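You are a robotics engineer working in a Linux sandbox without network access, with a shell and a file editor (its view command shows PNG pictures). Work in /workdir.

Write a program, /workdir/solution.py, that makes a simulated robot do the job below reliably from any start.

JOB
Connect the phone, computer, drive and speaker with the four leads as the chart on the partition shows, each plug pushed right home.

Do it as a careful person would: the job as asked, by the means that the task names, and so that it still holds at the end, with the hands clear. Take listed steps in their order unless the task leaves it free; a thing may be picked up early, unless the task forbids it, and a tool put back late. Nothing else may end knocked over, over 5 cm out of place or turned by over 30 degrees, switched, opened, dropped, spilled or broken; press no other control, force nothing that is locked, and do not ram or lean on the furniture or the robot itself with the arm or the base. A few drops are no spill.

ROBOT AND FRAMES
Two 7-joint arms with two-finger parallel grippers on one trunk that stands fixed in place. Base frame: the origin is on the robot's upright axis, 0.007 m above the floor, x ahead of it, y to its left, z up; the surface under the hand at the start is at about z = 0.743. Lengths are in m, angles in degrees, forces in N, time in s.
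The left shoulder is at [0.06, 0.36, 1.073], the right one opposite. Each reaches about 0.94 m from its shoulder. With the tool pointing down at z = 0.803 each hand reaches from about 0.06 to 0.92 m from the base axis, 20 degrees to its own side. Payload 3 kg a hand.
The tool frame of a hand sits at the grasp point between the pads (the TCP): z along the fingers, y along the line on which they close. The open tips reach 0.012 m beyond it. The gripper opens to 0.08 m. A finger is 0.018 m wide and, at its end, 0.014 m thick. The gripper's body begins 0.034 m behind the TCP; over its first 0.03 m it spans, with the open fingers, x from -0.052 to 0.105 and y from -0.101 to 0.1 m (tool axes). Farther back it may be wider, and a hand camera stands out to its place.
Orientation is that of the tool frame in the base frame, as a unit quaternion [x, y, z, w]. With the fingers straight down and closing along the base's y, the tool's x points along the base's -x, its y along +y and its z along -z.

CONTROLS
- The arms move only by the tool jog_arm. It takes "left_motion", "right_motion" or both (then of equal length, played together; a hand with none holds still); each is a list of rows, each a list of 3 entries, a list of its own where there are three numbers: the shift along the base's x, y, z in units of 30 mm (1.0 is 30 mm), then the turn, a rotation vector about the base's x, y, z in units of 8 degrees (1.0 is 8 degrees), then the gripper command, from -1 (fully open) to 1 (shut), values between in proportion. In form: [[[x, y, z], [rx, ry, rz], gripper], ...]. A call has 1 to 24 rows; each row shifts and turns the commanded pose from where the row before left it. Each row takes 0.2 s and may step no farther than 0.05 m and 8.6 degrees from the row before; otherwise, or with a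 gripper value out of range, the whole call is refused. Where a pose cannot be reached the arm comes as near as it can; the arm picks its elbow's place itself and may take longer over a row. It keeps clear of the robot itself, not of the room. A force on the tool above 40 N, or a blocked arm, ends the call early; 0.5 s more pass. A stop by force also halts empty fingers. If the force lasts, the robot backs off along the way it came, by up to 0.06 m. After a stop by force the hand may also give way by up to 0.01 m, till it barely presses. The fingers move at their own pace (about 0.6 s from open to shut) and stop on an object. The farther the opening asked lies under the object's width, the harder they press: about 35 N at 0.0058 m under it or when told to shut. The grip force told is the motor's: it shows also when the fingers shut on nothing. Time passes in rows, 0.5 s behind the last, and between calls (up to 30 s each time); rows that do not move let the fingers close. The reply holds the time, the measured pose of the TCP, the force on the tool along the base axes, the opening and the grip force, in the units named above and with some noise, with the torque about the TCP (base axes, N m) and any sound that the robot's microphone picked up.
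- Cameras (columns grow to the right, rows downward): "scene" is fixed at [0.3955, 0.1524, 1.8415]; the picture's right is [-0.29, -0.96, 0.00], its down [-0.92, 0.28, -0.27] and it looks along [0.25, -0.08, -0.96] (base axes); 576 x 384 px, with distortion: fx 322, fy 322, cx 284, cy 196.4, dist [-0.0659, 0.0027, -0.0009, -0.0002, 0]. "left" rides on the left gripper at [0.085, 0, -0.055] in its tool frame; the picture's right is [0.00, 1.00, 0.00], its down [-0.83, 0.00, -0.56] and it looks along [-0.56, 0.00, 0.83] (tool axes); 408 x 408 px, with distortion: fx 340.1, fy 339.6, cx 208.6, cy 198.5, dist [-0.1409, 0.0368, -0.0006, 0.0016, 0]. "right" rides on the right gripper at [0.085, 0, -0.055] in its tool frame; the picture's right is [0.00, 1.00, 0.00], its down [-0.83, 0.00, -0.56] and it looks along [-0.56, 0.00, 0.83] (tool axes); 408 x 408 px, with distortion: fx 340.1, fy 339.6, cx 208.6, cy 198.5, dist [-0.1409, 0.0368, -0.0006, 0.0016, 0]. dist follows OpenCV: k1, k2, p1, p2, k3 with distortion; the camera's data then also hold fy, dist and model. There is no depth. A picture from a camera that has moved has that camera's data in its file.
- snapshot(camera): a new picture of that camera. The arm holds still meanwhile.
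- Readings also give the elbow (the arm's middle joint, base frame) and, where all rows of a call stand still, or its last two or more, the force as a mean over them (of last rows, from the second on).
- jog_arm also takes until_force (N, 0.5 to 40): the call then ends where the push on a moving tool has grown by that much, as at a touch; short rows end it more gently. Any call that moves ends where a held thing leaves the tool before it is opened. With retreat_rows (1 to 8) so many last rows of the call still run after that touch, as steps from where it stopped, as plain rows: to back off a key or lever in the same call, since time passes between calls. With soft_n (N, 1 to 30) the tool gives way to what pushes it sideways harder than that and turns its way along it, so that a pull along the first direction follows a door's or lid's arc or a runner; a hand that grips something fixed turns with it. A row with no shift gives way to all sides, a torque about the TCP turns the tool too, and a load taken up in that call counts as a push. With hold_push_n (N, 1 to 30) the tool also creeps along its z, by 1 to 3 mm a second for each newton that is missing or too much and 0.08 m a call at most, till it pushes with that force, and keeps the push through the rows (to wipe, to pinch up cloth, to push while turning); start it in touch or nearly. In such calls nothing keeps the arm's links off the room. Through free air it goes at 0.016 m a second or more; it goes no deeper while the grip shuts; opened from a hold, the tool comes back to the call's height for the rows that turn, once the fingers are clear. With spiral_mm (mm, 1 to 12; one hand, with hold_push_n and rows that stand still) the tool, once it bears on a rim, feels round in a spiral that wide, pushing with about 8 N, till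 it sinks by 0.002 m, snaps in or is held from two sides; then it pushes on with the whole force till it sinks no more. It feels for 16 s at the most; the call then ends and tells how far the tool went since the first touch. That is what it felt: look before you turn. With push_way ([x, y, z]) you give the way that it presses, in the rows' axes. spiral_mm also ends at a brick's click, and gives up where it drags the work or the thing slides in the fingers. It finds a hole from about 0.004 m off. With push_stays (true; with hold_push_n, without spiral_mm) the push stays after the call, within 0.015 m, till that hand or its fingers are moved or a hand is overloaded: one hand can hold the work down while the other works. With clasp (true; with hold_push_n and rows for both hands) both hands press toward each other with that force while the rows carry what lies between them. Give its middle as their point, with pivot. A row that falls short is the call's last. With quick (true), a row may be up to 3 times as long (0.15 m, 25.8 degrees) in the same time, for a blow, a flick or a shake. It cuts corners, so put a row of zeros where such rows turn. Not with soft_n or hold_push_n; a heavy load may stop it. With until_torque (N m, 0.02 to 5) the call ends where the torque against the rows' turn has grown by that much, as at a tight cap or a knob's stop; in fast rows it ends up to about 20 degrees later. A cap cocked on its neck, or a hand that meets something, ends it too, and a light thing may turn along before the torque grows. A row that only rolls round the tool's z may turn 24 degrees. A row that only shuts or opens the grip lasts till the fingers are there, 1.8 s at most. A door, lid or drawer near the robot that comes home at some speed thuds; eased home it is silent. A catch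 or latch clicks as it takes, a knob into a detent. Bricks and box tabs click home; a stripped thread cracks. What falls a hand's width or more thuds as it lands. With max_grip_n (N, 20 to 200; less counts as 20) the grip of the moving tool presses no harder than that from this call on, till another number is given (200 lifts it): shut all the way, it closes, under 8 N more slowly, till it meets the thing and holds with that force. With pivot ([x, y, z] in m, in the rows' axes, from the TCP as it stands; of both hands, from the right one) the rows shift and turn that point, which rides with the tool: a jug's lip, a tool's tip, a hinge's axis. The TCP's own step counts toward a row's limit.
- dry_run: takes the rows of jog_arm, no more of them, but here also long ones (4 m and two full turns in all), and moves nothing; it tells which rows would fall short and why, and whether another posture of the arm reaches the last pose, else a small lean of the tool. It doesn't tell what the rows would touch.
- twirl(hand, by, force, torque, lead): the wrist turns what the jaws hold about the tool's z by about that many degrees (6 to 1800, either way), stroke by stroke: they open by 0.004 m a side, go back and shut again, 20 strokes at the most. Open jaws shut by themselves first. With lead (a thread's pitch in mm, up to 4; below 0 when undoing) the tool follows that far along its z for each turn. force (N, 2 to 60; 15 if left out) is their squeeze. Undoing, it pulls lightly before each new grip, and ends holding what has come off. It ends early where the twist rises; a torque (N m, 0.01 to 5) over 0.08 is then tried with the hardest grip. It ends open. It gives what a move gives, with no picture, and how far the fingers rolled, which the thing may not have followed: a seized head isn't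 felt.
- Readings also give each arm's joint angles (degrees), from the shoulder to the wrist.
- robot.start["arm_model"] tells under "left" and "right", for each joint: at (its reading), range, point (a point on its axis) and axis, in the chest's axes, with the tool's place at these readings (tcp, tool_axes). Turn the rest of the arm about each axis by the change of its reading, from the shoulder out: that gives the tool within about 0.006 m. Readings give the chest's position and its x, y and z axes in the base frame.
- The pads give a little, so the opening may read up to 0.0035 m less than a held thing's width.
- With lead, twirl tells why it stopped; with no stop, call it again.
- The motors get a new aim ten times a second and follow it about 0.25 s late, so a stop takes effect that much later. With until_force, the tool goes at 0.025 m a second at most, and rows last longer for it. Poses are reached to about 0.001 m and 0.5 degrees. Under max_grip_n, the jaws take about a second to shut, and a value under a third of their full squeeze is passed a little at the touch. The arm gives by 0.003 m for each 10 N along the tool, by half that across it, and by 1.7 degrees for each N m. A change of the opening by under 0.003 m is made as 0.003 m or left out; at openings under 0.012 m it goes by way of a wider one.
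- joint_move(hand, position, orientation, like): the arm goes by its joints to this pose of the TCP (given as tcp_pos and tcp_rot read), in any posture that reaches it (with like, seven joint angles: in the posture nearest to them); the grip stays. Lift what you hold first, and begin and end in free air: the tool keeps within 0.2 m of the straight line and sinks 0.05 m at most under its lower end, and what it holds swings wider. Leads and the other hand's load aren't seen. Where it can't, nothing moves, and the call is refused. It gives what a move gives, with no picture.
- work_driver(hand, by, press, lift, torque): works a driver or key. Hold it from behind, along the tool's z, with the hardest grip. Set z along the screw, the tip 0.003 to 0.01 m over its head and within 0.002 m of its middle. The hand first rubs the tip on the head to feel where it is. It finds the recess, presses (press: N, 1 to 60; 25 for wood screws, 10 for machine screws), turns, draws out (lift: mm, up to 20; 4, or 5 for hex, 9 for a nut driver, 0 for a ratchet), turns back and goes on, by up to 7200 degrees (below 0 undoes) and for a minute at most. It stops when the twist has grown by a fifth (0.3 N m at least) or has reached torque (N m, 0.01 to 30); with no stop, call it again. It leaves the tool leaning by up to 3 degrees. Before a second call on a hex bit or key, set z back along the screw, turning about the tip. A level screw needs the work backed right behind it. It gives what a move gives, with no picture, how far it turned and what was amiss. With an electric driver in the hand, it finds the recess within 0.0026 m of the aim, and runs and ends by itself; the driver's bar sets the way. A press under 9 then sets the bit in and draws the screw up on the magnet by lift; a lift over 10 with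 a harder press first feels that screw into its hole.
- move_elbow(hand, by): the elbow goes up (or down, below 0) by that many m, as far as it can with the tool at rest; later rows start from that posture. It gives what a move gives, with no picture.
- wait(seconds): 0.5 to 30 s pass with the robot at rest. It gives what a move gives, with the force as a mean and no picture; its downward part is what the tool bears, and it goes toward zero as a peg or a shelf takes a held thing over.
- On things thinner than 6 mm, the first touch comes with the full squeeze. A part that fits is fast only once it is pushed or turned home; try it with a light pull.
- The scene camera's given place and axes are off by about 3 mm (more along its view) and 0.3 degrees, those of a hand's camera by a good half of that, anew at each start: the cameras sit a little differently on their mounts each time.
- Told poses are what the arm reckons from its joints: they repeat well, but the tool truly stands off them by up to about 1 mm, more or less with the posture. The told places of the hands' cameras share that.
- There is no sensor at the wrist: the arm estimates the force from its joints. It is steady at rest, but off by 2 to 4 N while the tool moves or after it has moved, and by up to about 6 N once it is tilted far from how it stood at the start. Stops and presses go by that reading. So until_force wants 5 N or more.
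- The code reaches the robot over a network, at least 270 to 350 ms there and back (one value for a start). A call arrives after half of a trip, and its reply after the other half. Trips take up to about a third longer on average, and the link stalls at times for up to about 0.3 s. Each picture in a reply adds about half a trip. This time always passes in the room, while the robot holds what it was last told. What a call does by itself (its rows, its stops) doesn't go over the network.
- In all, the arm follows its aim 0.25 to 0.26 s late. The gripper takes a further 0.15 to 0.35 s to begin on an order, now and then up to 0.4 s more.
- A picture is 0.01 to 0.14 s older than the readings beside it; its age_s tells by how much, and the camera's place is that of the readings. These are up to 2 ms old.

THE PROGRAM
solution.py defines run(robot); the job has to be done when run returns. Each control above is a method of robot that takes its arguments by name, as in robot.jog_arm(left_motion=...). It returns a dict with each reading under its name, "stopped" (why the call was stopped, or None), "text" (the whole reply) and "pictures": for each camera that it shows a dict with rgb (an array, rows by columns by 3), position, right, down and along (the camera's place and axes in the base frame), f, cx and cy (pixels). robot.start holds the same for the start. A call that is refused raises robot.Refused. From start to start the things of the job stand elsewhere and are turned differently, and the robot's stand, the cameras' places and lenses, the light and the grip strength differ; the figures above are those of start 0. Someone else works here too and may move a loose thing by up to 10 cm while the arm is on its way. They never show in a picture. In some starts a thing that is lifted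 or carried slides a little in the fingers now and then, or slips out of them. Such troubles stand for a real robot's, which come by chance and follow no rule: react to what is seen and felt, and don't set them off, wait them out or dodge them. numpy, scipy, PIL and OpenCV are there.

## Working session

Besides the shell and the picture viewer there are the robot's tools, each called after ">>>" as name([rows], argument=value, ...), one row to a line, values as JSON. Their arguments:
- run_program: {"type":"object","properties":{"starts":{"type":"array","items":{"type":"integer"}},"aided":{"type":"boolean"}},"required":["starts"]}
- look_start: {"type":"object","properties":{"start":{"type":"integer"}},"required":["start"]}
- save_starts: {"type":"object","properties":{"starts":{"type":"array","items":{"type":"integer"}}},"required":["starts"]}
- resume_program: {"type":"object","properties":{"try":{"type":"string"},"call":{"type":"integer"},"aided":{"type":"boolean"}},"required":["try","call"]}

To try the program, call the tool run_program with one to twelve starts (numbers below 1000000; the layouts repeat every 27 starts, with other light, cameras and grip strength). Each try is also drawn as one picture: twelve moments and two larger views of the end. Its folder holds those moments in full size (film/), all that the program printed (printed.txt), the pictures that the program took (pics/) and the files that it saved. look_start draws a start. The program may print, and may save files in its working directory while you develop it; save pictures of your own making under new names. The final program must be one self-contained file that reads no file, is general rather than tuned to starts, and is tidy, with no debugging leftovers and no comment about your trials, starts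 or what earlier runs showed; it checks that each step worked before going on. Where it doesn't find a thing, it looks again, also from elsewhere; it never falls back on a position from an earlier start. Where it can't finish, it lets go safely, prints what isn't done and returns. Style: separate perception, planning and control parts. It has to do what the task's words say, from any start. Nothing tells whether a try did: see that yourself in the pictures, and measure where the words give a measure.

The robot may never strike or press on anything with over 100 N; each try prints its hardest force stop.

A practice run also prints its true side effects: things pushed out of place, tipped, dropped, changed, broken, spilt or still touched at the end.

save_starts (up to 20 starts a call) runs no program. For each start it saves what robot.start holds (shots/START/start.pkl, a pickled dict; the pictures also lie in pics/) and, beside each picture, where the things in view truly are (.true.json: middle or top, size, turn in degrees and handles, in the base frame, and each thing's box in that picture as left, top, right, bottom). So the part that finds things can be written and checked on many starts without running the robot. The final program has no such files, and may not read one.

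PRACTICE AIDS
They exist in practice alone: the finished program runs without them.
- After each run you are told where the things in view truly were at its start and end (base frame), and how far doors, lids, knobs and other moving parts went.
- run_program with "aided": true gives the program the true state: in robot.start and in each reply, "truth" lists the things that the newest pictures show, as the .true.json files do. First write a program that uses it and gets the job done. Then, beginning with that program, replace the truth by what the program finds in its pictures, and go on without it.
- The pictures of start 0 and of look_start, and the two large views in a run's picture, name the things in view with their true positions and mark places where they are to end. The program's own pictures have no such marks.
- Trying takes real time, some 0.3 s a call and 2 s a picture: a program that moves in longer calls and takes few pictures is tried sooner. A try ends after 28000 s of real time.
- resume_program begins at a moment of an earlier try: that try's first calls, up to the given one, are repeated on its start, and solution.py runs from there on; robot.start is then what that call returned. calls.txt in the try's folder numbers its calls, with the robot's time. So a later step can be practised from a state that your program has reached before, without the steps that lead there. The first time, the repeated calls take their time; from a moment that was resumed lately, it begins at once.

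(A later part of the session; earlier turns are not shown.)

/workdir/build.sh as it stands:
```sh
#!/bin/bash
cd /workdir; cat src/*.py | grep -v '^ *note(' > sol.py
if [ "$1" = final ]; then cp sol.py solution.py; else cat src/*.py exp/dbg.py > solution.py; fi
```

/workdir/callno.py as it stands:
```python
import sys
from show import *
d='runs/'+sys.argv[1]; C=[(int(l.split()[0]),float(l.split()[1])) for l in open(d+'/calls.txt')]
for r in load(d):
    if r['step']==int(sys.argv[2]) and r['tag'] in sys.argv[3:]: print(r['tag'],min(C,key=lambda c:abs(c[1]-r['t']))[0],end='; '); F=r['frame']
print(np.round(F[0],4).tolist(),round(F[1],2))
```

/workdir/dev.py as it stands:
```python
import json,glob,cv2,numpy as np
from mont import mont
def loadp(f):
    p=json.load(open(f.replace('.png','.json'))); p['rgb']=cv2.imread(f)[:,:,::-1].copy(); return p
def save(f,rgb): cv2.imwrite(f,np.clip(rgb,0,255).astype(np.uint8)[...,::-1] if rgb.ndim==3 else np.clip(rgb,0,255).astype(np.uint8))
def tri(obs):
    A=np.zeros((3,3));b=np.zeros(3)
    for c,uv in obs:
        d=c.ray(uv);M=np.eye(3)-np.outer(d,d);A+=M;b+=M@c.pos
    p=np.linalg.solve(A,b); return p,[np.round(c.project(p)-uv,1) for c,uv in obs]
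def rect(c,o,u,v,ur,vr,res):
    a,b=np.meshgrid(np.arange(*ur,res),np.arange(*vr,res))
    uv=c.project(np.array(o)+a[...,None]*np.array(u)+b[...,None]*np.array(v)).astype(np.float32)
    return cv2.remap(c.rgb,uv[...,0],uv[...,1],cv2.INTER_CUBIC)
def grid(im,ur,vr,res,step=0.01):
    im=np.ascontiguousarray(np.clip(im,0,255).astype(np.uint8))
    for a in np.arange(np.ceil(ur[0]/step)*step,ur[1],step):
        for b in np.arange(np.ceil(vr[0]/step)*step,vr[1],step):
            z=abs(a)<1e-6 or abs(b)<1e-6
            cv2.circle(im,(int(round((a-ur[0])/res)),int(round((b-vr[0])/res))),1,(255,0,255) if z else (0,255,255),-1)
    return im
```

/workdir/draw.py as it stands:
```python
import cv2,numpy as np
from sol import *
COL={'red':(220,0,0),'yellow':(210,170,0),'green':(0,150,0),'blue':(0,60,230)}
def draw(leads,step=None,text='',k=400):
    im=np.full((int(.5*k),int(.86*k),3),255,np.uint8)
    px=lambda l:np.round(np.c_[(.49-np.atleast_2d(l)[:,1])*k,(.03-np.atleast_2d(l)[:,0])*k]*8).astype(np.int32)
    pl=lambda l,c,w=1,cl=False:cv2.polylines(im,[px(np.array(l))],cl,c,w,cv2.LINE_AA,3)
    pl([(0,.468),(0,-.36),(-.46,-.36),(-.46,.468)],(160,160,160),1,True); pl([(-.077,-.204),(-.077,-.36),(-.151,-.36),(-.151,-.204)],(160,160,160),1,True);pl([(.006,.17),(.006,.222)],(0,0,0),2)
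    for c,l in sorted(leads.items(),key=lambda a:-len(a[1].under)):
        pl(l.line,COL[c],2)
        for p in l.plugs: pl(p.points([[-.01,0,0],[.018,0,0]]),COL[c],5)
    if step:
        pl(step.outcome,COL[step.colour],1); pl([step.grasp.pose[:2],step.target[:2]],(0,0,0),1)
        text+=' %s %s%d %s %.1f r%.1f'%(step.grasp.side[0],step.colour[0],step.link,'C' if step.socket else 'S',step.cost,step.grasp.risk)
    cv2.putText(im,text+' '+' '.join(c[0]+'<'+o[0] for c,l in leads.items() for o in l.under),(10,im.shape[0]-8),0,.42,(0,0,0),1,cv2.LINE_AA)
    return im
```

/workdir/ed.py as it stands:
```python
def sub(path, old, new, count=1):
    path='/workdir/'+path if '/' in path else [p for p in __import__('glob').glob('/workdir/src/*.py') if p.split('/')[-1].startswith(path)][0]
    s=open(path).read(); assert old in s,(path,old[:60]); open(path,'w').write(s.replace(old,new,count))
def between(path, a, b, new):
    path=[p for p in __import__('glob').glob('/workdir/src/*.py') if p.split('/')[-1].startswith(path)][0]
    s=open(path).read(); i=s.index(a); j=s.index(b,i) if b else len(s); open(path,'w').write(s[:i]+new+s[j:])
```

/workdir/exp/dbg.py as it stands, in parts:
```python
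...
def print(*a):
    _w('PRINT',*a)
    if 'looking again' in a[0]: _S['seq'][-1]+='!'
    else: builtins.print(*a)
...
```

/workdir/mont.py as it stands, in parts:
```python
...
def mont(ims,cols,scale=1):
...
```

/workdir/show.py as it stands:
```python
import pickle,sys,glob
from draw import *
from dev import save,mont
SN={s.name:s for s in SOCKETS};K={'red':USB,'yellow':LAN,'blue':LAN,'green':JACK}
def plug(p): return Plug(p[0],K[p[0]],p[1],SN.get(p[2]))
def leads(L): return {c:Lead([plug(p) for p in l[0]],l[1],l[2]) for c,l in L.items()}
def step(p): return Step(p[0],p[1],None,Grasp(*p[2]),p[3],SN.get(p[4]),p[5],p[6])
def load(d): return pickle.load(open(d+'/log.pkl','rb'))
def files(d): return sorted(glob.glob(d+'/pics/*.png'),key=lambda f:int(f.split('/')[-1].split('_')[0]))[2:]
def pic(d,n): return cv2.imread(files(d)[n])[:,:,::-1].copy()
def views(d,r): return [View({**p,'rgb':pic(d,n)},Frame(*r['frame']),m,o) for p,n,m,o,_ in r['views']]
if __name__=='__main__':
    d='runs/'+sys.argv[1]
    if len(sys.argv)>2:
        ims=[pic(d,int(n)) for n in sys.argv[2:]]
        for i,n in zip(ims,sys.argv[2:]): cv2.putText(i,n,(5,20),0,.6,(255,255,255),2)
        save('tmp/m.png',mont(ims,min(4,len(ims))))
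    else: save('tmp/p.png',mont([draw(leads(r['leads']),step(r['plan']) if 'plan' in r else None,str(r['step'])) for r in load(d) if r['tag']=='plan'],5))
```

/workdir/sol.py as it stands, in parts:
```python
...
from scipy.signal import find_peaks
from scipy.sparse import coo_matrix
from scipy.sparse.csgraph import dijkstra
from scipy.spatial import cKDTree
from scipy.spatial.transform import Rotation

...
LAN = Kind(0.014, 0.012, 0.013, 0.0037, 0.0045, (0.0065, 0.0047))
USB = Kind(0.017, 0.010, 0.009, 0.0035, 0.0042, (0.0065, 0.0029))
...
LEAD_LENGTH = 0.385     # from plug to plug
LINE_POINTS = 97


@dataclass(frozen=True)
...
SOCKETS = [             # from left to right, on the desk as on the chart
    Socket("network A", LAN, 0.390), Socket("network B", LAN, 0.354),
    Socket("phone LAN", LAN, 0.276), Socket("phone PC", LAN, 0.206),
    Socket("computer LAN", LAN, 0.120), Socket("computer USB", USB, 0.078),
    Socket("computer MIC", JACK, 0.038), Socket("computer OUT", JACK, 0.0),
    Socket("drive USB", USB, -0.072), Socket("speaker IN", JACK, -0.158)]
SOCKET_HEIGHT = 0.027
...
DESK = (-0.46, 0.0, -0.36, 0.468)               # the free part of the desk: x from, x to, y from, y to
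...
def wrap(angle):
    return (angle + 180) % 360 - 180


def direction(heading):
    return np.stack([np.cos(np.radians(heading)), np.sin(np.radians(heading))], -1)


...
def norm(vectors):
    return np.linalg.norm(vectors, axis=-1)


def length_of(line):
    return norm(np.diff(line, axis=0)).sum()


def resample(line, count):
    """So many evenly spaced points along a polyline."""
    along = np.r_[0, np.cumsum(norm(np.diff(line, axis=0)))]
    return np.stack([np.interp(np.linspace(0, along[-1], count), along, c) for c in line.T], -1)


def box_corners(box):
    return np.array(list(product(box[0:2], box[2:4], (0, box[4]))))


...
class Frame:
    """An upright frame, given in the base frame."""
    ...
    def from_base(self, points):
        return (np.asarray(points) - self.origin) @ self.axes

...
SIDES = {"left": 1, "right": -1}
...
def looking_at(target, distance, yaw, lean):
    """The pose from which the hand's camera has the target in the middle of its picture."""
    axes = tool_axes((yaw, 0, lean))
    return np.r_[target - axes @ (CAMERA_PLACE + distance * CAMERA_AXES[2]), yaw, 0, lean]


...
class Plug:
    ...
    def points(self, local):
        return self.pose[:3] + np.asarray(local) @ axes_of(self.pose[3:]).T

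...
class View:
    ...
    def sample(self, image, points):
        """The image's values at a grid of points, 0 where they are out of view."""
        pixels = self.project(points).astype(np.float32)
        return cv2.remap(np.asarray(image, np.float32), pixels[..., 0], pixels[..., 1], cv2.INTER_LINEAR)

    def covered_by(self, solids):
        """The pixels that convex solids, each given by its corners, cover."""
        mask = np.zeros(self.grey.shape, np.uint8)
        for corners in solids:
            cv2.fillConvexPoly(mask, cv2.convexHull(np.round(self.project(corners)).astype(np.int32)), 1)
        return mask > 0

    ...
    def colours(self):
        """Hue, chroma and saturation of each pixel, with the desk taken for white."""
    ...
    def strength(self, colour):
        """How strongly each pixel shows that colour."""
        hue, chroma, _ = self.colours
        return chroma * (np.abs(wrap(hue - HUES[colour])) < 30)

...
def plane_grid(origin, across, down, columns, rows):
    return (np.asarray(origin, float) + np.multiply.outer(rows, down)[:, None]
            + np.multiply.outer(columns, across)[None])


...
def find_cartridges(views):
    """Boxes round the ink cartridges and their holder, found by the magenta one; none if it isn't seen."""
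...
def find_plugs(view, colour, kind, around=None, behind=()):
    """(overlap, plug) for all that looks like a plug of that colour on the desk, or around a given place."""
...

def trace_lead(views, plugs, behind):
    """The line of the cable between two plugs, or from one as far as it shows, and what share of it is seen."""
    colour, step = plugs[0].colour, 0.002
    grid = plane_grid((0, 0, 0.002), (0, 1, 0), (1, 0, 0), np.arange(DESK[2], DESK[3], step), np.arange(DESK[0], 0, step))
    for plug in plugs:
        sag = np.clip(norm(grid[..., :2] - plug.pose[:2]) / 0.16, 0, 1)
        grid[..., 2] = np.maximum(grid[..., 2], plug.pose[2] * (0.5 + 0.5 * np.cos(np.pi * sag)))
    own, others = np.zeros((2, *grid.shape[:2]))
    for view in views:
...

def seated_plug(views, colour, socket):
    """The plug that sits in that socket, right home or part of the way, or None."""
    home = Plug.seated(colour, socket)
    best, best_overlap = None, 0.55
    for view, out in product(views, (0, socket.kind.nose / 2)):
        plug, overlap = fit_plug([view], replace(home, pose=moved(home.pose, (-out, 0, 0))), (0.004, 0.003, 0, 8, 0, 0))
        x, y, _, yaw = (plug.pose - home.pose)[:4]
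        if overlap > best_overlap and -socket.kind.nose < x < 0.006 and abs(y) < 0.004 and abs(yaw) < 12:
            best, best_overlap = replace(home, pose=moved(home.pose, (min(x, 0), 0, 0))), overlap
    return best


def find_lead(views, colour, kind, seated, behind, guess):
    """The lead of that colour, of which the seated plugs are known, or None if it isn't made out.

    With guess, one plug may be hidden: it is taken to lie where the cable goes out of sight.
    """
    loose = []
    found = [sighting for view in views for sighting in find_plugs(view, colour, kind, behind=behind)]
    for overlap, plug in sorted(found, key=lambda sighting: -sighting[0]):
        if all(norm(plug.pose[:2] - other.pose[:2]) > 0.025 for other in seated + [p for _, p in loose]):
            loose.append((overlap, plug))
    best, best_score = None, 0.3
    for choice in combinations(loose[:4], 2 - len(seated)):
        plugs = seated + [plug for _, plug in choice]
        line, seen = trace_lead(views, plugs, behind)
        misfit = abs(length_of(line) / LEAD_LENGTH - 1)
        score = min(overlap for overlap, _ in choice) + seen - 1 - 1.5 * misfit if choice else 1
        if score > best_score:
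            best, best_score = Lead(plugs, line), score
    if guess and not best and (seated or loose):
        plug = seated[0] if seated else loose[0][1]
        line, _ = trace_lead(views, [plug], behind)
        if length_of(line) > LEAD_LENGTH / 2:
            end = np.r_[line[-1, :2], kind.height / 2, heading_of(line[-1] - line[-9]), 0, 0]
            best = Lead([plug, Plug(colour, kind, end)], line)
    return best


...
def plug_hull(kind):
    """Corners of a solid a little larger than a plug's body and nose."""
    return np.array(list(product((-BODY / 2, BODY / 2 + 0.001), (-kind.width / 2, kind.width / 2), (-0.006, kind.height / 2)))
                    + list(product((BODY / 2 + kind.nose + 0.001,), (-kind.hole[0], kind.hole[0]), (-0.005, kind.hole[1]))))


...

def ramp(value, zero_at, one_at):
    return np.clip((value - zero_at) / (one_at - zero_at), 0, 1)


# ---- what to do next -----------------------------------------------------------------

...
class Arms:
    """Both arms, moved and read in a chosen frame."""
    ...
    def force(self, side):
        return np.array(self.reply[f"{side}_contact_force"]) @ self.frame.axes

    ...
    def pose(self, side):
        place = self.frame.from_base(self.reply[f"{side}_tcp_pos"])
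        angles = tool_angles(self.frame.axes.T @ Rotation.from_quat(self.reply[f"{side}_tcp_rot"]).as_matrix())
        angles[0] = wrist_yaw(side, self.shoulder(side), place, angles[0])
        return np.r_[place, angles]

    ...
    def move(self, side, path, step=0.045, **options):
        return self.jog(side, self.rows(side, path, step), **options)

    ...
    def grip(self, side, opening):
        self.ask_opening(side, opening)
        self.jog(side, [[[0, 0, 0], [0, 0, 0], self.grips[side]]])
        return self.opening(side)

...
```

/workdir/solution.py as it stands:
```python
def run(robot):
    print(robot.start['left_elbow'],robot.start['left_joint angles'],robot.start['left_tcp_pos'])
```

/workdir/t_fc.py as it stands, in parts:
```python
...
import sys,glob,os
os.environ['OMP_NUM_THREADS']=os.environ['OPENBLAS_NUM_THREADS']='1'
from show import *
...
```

>>> resume_program(try="019_start153", call=329)

```text
start 153: the program ran to its end; ended at 705 s after 0 calls; force stops 0; side effects: none; picture: runs/023_start153/film.png
truly, at the start (base frame, m): yellow lead middle [0.511, 0.054, 0.763]; yellow plug middle [0.572, 0.228, 0.766], turned -39.0 degrees; yellow plug middle [0.504, -0.134, 0.766], turned 171.0 degrees; green lead middle [0.644, -0.052, 0.763]; green plug middle [0.568, 0.12, 0.765], turned 4.0 degrees; green plug middle [0.697, -0.23, 0.765], turned -174.0 degrees; blue lead middle [0.646, 0.19, 0.763]; blue plug middle [0.653, 0.382, 0.766], turned -2.0 degrees; blue plug middle [0.639, -0.002, 0.766], turned 179.0 degrees; red lead middle [0.687, 0.032, 0.764]; red plug middle [0.677, 0.214, 0.765], turned 11.0 degrees; red plug middle [0.613, -0.132, 0.765], turned 136.0 degrees; ink cartridge middle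 [0.629, -0.227, 0.792], turned -90.0 degrees; ink cartridge middle [0.626, -0.262, 0.792], turned 90.0 degrees; ink cartridge middle [0.63, -0.298, 0.792], turned -90.0 degrees; ink cartridge middle [0.627, -0.333, 0.792], turned 90.0 degrees
truly, at the end (base frame, m): yellow lead middle [0.57, 0.264, 0.769]; yellow plug middle [0.726, 0.356, 0.787], turned -89.0 degrees; yellow plug middle [0.47, 0.106, 0.766], turned 158.0 degrees; green lead middle [0.63, -0.079, 0.774]; green plug middle [0.728, 0.002, 0.787], turned -89.0 degrees; green plug middle [0.73, -0.157, 0.787], turned -89.0 degrees; red lead middle [0.63, -0.002, 0.774]; red plug middle [0.725, 0.08, 0.787], turned -90.0 degrees; red plug middle [0.726, -0.071, 0.786], turned -87.0 degrees; ink cartridge middle [0.629, -0.227, 0.792], turned -90.0 degrees; ink cartridge middle [0.626, -0.262, 0.792], turned 90.0 degrees; cartridge holder middle [0.628, -0.28, 0.769], turned -90.0 degrees; ink cartridge middle [0.63, -0.298, 0.792], turned -90.0 degrees
[0.1661, 0.3, 1.3758] [23.2, 7.3, 9.4, 139.6, -15.3, 35.8, -66.3] [0.4704, 0.1099, 0.8901]
```

```bash
cd /workdir && python3 callno.py 019_start153 13 down && F=$(python3 - <<'E'
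from show import *
r=[r for r in load('runs/019_start153')][-1]; print(f"Frame({tuple(map(float,r['frame'][0]))},{r['frame'][1]})")
E
) && cat sol.py - > solution.py <<E

def run(robot):
    np.set_printoptions(suppress=True,precision=3,linewidth=200)
    A=Arms.__new__(Arms); A.robot=robot; A.reply=robot.start; A.grips={'left':1.,'right':1.}; A.sounds=set(); A.frame=$F
    A.shoulder=lambda s:A.frame.from_base(np.array([.06,.36*SIDES[s],1.07])); side='left'
    def say(t): print(t,A.pose(side)[:4],A.frame.from_base(A.reply['left_elbow']),A.reply['left_joint angles'],A.force(side).round(0))
    p=A.pose(side); p[2]=.055; say('s')
    for q in np.linspace(p,[-.057,.276,.055,0,0,10],7): A.move(side,q,.012); say('c')
    A.move(side,[-.04,.276,.036,0,0,10],.012); say('f')
    A.grip(side,.024); A.move(side,[-.02,.276,.15,0,0,10]); say('up')
    A.move(side,looking_at(np.array([-.01,.279,.027]),.22,0,-12)); say('insp')
E
```

```text
down 335; [0.7407, 0.0011, 0.76] 0.43
```

>>> resume_program(try="019_start153", call=337)

```text
start 153: the program ran to its end; ended at 735 s after 11 calls; force stops 0; side effects: none; picture: runs/024_start153/film.png
truly, at the start (base frame, m): yellow lead middle [0.511, 0.054, 0.763]; yellow plug middle [0.572, 0.228, 0.766], turned -39.0 degrees; yellow plug middle [0.504, -0.134, 0.766], turned 171.0 degrees; green lead middle [0.644, -0.052, 0.763]; green plug middle [0.568, 0.12, 0.765], turned 4.0 degrees; green plug middle [0.697, -0.23, 0.765], turned -174.0 degrees; blue lead middle [0.646, 0.19, 0.763]; blue plug middle [0.653, 0.382, 0.766], turned -2.0 degrees; blue plug middle [0.639, -0.002, 0.766], turned 179.0 degrees; red lead middle [0.687, 0.032, 0.764]; red plug middle [0.677, 0.214, 0.765],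 turned 11.0 degrees; red plug middle [0.613, -0.132, 0.765], turned 136.0 degrees; ink cartridge middle [0.629, -0.227, 0.792], turned -90.0 degrees; ink cartridge middle [0.626, -0.262, 0.792], turned 90.0 degrees; ink cartridge middle [0.63, -0.298, 0.792], turned -90.0 degrees; ink cartridge middle [0.627, -0.333, 0.792], turned 90.0 degrees
truly, at the end (base frame, m): yellow lead middle [0.609, 0.302, 0.768]; yellow plug middle [0.726, 0.356, 0.787], turned -90.0 degrees; yellow plug middle [0.697, 0.246, 0.766], turned -84.0 degrees; green lead middle [0.63, -0.079, 0.774]; green plug middle [0.728, 0.002, 0.787], turned -89.0 degrees; green plug middle [0.73, -0.157, 0.787], turned -89.0 degrees; blue lead middle [0.631, 0.177, 0.773]; blue plug middle [0.726, 0.208, 0.787], turned -89.0 degrees; blue plug middle [0.727, 0.122, 0.787], turned -89.0 degrees; red lead middle [0.63, -0.002, 0.774]; red plug middle [0.725, 0.08, 0.787], turned -90.0 degrees; red plug middle [0.726, -0.071, 0.786], turned -87.0 degrees
s [  -0.268    0.112    0.013 -111.634] [-0.482  0.289  0.564] [14.9, 25.5, 14.7, 139.4, 14.1, 15.3, -96.6] [-0. -1.  2.]
c [  -0.268    0.112    0.055 -111.634] [-0.513  0.299  0.588] [14.0, 18.5, 15.6, 141.0, 14.4, 20.7, -95.8] [-1. -0.  0.]
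c [ -0.233   0.139   0.055 -92.766] [-0.506  0.302  0.583] [14.1, 19.7, 11.6, 139.2, 17.4, 18.1, -83.9] [-1. -1.  1.]
c [ -0.198   0.166   0.054 -74.476] [-0.495  0.302  0.577] [15.7, 21.6, 6.3, 136.1, 19.0, 17.6, -70.4] [-0. -1.  1.]
c [ -0.162   0.194   0.056 -55.669] [-0.486  0.299  0.57 ] [17.8, 23.6, 0.8, 132.8, 20.9, 16.4, -56.3] [-2. -1. -1.]
c [ -0.128   0.22    0.054 -37.445] [-0.476  0.291  0.558] [21.4, 26.7, -5.9, 128.0, 21.4, 17.7, -40.6] [-0. -1.  1.]
c [ -0.092   0.249   0.056 -18.899] [-0.465  0.278  0.545] [26.7, 30.3, -14.2, 122.9, 23.9, 18.8, -25.5] [-1. -0.  0.]
c [-0.056  0.276  0.055  0.014] [-0.451  0.266  0.526] [29.6, 35.3, -20.6, 115.8, 25.3, 22.7, -8.7] [-1. -1.  0.]
f [-0.041  0.276  0.035  0.585] [-0.435  0.264  0.507] [27.8, 39.7, -19.2, 111.5, 26.1, 22.7, -8.7] [-1. -2.  1.]
up [-0.02   0.276  0.151  0.044] [-0.474  0.277  0.552] [31.7, 29.2, -25.8, 109.2, 17.9, 35.2, -3.5] [-1. -2.  0.]
insp [-0.021  0.279  0.159 -0.307] [-0.435  0.28   0.514] [26.6, 38.6, -25.5, 87.0, 17.6, 70.4, -3.2] [ 1. -1.  0.]
```

```bash
cd /workdir && cp -r src src_019 && python3 - <<'E'
from ed import *
between('c','def trace_lead','def seated_plug','''def cable_costs(views, plugs, behind):
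    """A grid over the desk and, for each of its points, how little it looks like the cable of those plugs."""
    colour = plugs[0].colour
    grid = plane_grid((0, 0, 0.002), (0, 1, 0), (1, 0, 0), np.arange(*DESK[2:], CELL), np.arange(*DESK[:2], CELL))
    for plug in plugs:
        sag = np.clip(norm(grid[..., :2] - plug.pose[:2]) / 0.16, 0, 1)
        grid[..., 2] = np.maximum(grid[..., 2], plug.pose[2] * (0.5 + 0.5 * np.cos(np.pi * sag)))
    own, covered = np.zeros((2, *grid.shape[:2]))
    for view in views:
        hidden = view.fingers | view.covered_by([*behind, *(plug.points(plug_hull(plug.kind)) for plug in plugs)])
        own = np.maximum(own, view.sample(view.strength(colour) * ~hidden, grid))
        covered = np.maximum(covered, view.sample((view.colours[1] > 0.08) | hidden, grid))
    own = np.clip(own / (0.15 if colour == "green" else 0.30), 0, 1)
    return grid, 1 / (1 + 2.5 * covered + 50 * own ** 2)


def trace_lead(views, plugs, behind):
    """The smooth line of a lead's length between two plugs, or from one, and what share of it is seen."""
    grid, costs = cable_costs(views, plugs, behind)
    step, bends = 2 * CELL, np.array([-30, -15, -6, 0, 6, 15, 30])
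    tails = [plug.points([-0.028, 0, 0])[:2] for plug in plugs]
    count = round((LEAD_LENGTH - 0.028 * len(plugs)) / step)

    def cells(places):
        return tuple(np.clip(np.round((places - grid[0, 0, :2]) / CELL), 0, np.array(costs.shape) - 1).astype(int).T)

    places, headings, totals = tails[0][None], np.array([plugs[0].pose[3] + 180]), np.zeros(1)
    trail, endings = [], []
    for done in range(1, count + 9):
        parents = np.repeat(np.arange(len(places)), len(bends))
        headings = (headings[:, None] + bends).ravel()
        places = places[parents] + step * direction(headings)
        totals = (totals[:, None] + (bends / 90) ** 2).ravel() + costs[cells(places)]
        too_far = np.maximum(norm(places - tails[-1]) / step - (count + 8 - done), 0) * (len(plugs) - 1)
        order = np.argsort(totals + too_far)
        states = np.ravel_multi_index((*cells(places), (headings // 15 % 24).astype(int)), (*costs.shape, 24))
        kept = order[np.sort(np.unique(states[order], return_index=True)[1])[:2000]]
        places, headings, totals = places[kept], headings[kept], totals[kept]
        trail.append((places, parents[kept]))
        final = totals + 0.05 * abs(done - count)
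        for plug in plugs[1:]:
            final = final + norm(places - tails[1]) / step + (wrap(headings - plug.pose[3]) / 60) ** 2
        if done > 0.75 * count:
            endings.append((final.min(), done, final.argmin()))
    _, done, index = min(endings)
    path = []
    for places, parents in trail[done - 1::-1]:
        path.insert(0, places[index])
        index = parents[index]
    path = np.array(path)
    retraced = np.tril(norm(path[:, None] - path) < 0.003, -6).any(1)
    line = resample(np.vstack([plugs[0].pose[:3], np.c_[path, grid[cells(path)][:, 2]],
                               *(plug.pose[:3] for plug in plugs[1:])]), 160)
    line[4:-4] = ndimage.gaussian_filter1d(line, 2, axis=0, mode="nearest")[4:-4]
    return resample(line, LINE_POINTS), float(np.mean((costs[cells(path)] < 0.3) & ~retraced))


''')
sub('a','LINE_POINTS = 97\n','LINE_POINTS = 97\nCELL = 0.002            # of the grids on which the desk is searched\n')
sub('a','''from scipy.sparse import coo_matrix
from scipy.sparse.csgraph import dijkstra
from scipy.spatial import cKDTree
''','')
sub('c','''        line, _ = trace_lead(views, [plug], behind)
        if length_of(line) > LEAD_LENGTH / 2:''','''        line, seen = trace_lead(views, [plug], behind)
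        if seen > 0.5:''')
E
./build.sh; cat > t_trace.py <<'E'
import os,sys,time
os.environ['OMP_NUM_THREADS']=os.environ['OPENBLAS_NUM_THREADS']='1'
from show import *
from multiprocessing import Pool
W={'red':['computer USB','drive USB'],'yellow':['network B','phone LAN'],'green':['computer OUT','speaker IN'],'blue':['phone PC','computer LAN']}
def one(a):
    run,i=a; d='runs/'+run; r=load(d)[i]; V=views(d,r); ink=find_cartridges(V[1:]+V[:1]); behind=[box_corners(b) for b in ink[:1]]; L={}; old=leads(r['leads']); out=[]; t=time.time()
    F=Frame(*r['frame']); T={}
    for v in r['views']:
        for q in v[4] or []: T[(q['name'],tuple(np.round(q['centre'],2)))]=F.from_base(q['centre'])
    for c in W:
        seated=[p for p in (seated_plug(V,c,SN[s]) for s in W[c]) if p]
        l=find_lead(V,c,K[c],seated,behind,len(V)==6)
        if l:
            L[c]=l
            e=max(min([norm(p.pose[:2]-q[:2]) for (n,_),q in T.items() if n==c+' plug'] or [0]) for p in l.plugs)
            if e>.015: out.append(f'{c} WRONG {e*1e3:.0f}')
            if c not in old: out.append(c+' new')
            else:
                D=norm(l.line[:,None,:2]-old[c].line[:,:2]); e=max(D.min(0).max(),D.min(1).max())
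                if e>.012: out.append(f'{c} diff {e*1e3:.0f}')
        else: out.append(c+(' LOST' if c in old else ' none'))
    return run,r['step'],[v[1] for v in r['views']],out,draw(L,None,f"{run[-3:]}.{r['step']} "+' '.join(o[0]+o[o.index(' '):] for o in out)),time.time()-t
if __name__=='__main__':
    J=[]
    for run,steps in eval(sys.argv[1]).items():
        seen=set()
        for i,r in enumerate(load('runs/'+run)):
            if r['tag']=='survey' and r['step'] in steps and r['step'] not in seen: J.append((run,i)); seen.add(r['step'])
    R=Pool(2).map(one,J,1)
    for r in R:
        if r[3]: print(*r[:4])
    print(len(R),'surveys, %.1f s each'%np.mean([r[5] for r in R])); save('tmp/p.png',mont([r[4] for r in R if r[3]][:30],5))
E
python3 t_trace.py "{'019_start148':range(27),'019_start152':range(11),'019_start155':range(14),'019_start154':range(0,40,2)}"
```

```text
019_start148 6 [28, 29] ['yellow new']
019_start148 7 [37, 38] ['yellow new']
019_start148 8 [45, 46] ['yellow new']
019_start148 9 [52, 53] ['yellow new']
019_start148 10 [60, 61] ['yellow new']
019_start148 11 [67, 68] ['yellow new']
019_start148 12 [75, 76] ['yellow new']
019_start148 13 [82, 83] ['yellow new']
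019_start148 14 [90, 91] ['yellow new']
019_start148 15 [97, 98] ['yellow new']
019_start148 16 [105, 106] ['yellow new']
019_start148 17 [113, 114] ['yellow new']
019_start148 18 [120, 121] ['yellow new']
019_start148 19 [128, 129] ['yellow new']
019_start148 20 [135, 136] ['yellow new']
019_start148 21 [144, 145] ['yellow new']
019_start148 22 [152, 153] ['yellow new']
019_start148 23 [161, 162] ['yellow new']
019_start148 24 [170, 171] ['yellow new']
019_start148 25 [184, 185] ['yellow new']
019_start148 26 [191, 192] ['yellow new']
019_start152 3 [13, 14] ['green WRONG 15']
019_start152 9 [41, 42] ['blue new']
019_start152 10 [50, 51] ['blue new']
019_start155 12 [54, 55] ['red new']
019_start155 13 [61, 62] ['red WRONG 47', 'red new']
019_start154 6 [27, 28] ['yellow LOST']
019_start154 8 [33, 34] ['yellow diff 50']
019_start154 12 [46, 47] ['green LOST']
019_start154 26 [97, 98] ['yellow diff 38']
019_start154 28 [106, 107] ['yellow diff 14']
019_start154 34 [132, 133] ['red none']
72 surveys, 2.7 s each
```

View /workdir/tmp/p.png

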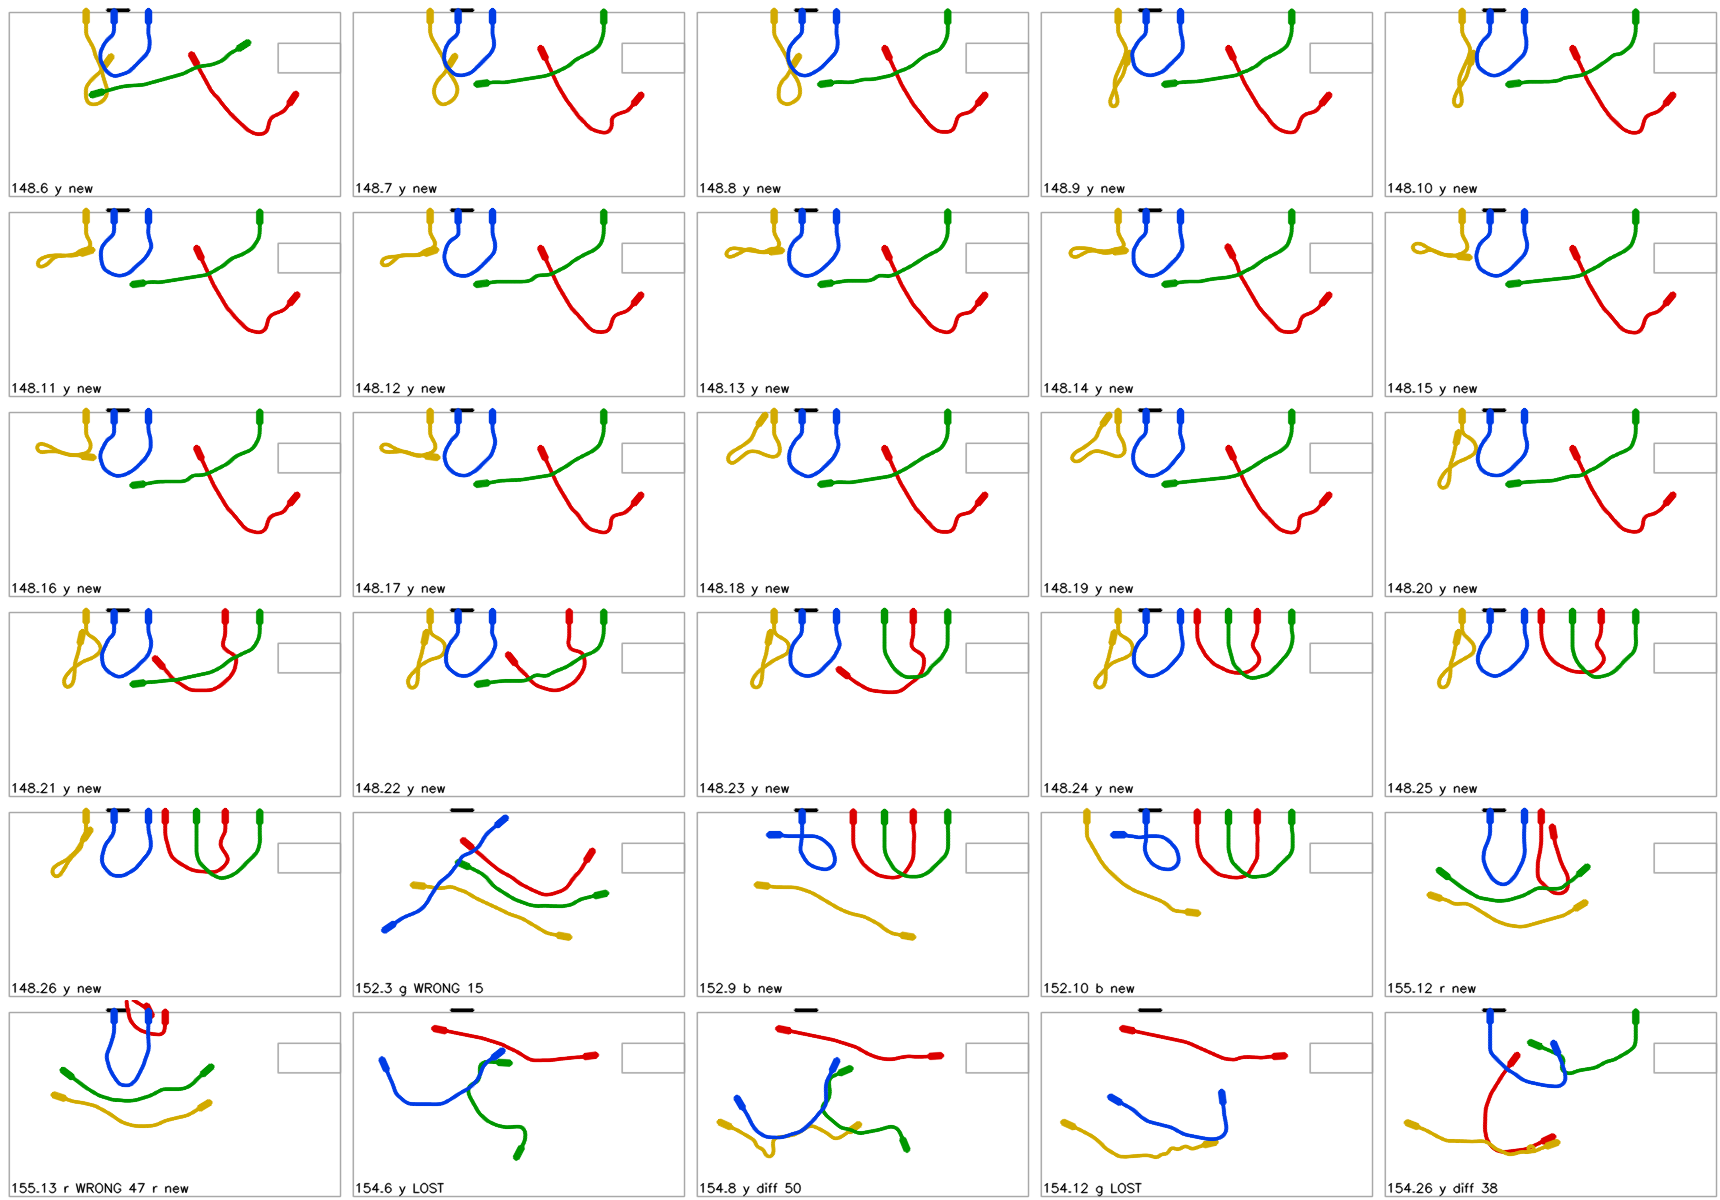

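```bash
cd /workdir && cat > t_cost.py <<'E'
from t_trace import *
ims=[]
for run,st,c in eval(sys.argv[1]):
    d='runs/'+run; r=[r for r in load(d) if r['tag']=='survey' and r['step']==st]; V=views(d,r[0]); P=leads(r[-1]['leads'])[c].plugs
    g,C=cable_costs(V,P,[]); line,seen=trace_lead(V,P,[]); print(st,c,seen,length_of(line),length_of(leads(r[-1]['leads'])[c].line),[round(o,2) for v in V for o,p in find_plugs(v,c,K[c])])
    im=cv2.resize(np.dstack([C*255]*3).astype(np.uint8),None,fx=2,fy=2,interpolation=0)
    cv2.polylines(im,[np.round((line[:,1::-1]-g[0,0,1::-1])/CELL*2+.5).astype(np.int32)],False,(255,0,0),1); ims.append(im[::-1,::-1])
save('tmp/m.png',mont(ims,2))
E
python3 t_cost.py "[('019_start154',6,'yellow'),('019_start154',8,'yellow'),('019_start154',12,'green'),('019_start154',12,'yellow')]"
```

```text
6 yellow 0.4 0.4048488459385411 0.36004331628393865 [0.86, 0.88, 0.64, 0.74]
8 yellow 0.6777777777777778 0.4063290881480921 0.37974130678743473 [0.87, 0.81, 0.65, 0.81]
12 green 0.3333333333333333 0.3998890752613387 0.35968719869440813 [0.83, 0.85, 0.85]
12 yellow 0.7380952380952381 0.3831285387609291 0.37632971286562333 [0.89, 0.88, 0.65, 0.89]
```

View /workdir/tmp/m.png

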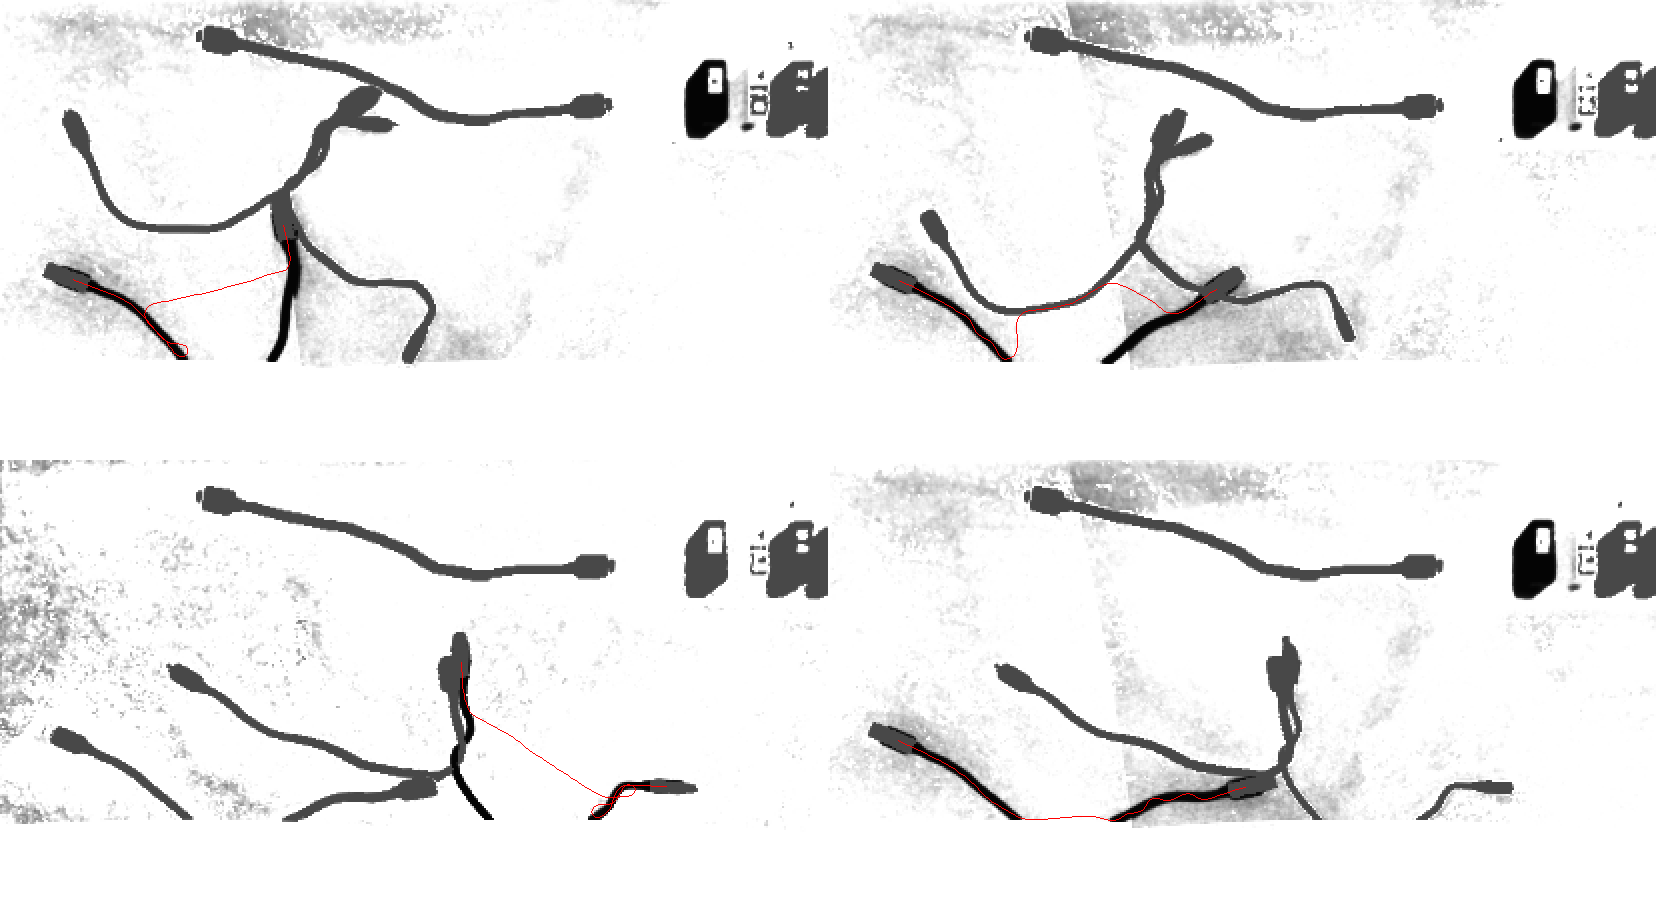

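```bash
cd /workdir && python3 - <<'E'
from ed import *
sub('c','''    own, covered = np.zeros((2, *grid.shape[:2]))''','''    own, bare = np.zeros((2, *grid.shape[:2]))''')
sub('c','''        covered = np.maximum(covered, view.sample((view.colours[1] > 0.08) | hidden, grid))''','''        bare = np.maximum(bare, view.sample((view.colours[1] < 0.08) & ~hidden, grid))''')
sub('c','''    own = np.clip(own / (0.15 if colour == "green" else 0.30), 0, 1)
    return grid, 1 / (1 + 2.5 * covered + 50 * own ** 2)''','''    return grid, 1 / (4 - 3 * bare + 50 * ramp(own, 0.02, 0.15 if colour == "green" else 0.30) ** 2)''')
sub('c','''np.ravel_multi_index((*cells(places), (headings // 15 % 24).astype(int)), (*costs.shape, 24))''','''np.c_[places // step, headings % 360 // 30] @ [1e5, 1e2, 1]''')
sub('c','(costs[cells(path)] < 0.3)','(costs[cells(path)] < 0.26)')
sub('c','(bends / 90) ** 2','(bends / 70) ** 2')
sub('d2','''def ramp(value, zero_at, one_at):
    return np.clip((value - zero_at) / (one_at - zero_at), 0, 1)


''','')
sub('a','''def length_of(line):''','''def ramp(value, zero_at, one_at):
    return np.clip((value - zero_at) / (one_at - zero_at), 0, 1)


def length_of(line):''')
E
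./build.sh; python3 t_cost.py "[('019_start154',6,'yellow'),('019_start154',8,'yellow'),('019_start154',12,'green'),('019_start154',12,'yellow')]"; python3 t_trace.py "{'019_start148':range(6,27,2),'019_start152':range(11),'019_start155':range(14),'019_start154':range(40),'019_start145':range(25),'019_start146':range(14),'019_start149':range(12),'019_start150':range(14),'013_start114':range(14),'013_start117':range(20)}"
```

```text
6 yellow 1.0 0.3687403776933381 0.36004331628393865 [0.86, 0.88, 0.64, 0.74]
8 yellow 1.0 0.3720168662055307 0.37974130678743473 [0.87, 0.81, 0.65, 0.81]
12 green 1.0 0.3668863370094422 0.35968719869440813 [0.83, 0.85, 0.85]
12 yellow 1.0 0.37744677693793216 0.37632971286562333 [0.89, 0.88, 0.65, 0.89]
019_start148 6 [28, 29] ['yellow new']
019_start148 8 [45, 46] ['yellow new']
019_start148 10 [60, 61] ['yellow new']
019_start148 12 [75, 76] ['yellow new']
019_start148 14 [90, 91] ['yellow new']
019_start148 16 [105, 106] ['yellow new']
019_start148 18 [120, 121] ['yellow new']
019_start148 20 [135, 136] ['yellow new']
019_start148 22 [152, 153] ['yellow new']
019_start148 24 [170, 171] ['yellow new']
019_start148 26 [191, 192] ['yellow new']
019_start152 3 [13, 14] ['green WRONG 15']
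019_start152 9 [41, 42] ['blue new']
019_start152 10 [50, 51] ['blue new']
019_start155 12 [54, 55] ['red new']
019_start155 13 [61, 62] ['red WRONG 103', 'red new']
019_start154 5 [22, 23] ['green none']
019_start154 8 [33, 34] ['yellow diff 73']
019_start154 17 [62, 63] ['yellow diff 26']
019_start154 19 [68, 69] ['yellow diff 24']
019_start154 25 [92, 93] ['yellow diff 39']
019_start154 26 [97, 98] ['yellow diff 34']
019_start154 27 [101, 102] ['yellow diff 44']
019_start154 28 [106, 107] ['yellow diff 42', 'green diff 13']
019_start154 29 [111, 112] ['green diff 12']
019_start154 33 [126, 127] ['red none']
019_start154 34 [132, 133] ['red none']
019_start145 3 [17, 18] ['green diff 16']
019_start145 11 [49, 50] ['green diff 18']
019_start145 12 [53, 54] ['green diff 20', 'blue none']
019_start145 13 [58, 59] ['green diff 19', 'blue none']
019_start145 14 [63, 64] ['blue none']
019_start145 15 [68, 69] ['green diff 12', 'blue none']
019_start145 16 [73, 74] ['green diff 15', 'blue none']
019_start145 17 [79, 80] ['green diff 17', 'blue none']
019_start145 18 [84, 85] ['red none', 'yellow none', 'green none', 'blue none']
019_start145 19 [92, 93] ['green diff 17', 'blue diff 18']
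019_start145 20 [97, 98] ['green new']
019_start145 21 [104, 105] ['blue new']
019_start145 22 [111, 112] ['blue new']
019_start146 9 [42, 43] ['red diff 34']
019_start146 10 [47, 48] ['red diff 47']
019_start146 11 [52, 53] ['red diff 50']
019_start146 12 [57, 58] ['red diff 44']
019_start149 3 [16, 17] ['red none']
019_start149 4 [23, 24] ['red none']
013_start114 3 [16, 17] ['red none']
013_start114 5 [26, 27] ['red none']
013_start114 6 [32, 33] ['red none']
013_start114 7 [38, 39] ['red none']
013_start114 8 [44, 45] ['red none', 'green diff 14']
013_start114 9 [51, 52] ['red none', 'green diff 20']
013_start114 10 [58, 59] ['red none']
013_start114 11 [65, 66] ['red none']
013_start114 12 [72, 73] ['red none']
013_start117 11 [51, 52] ['yellow none']
174 surveys, 2.7 s each
```

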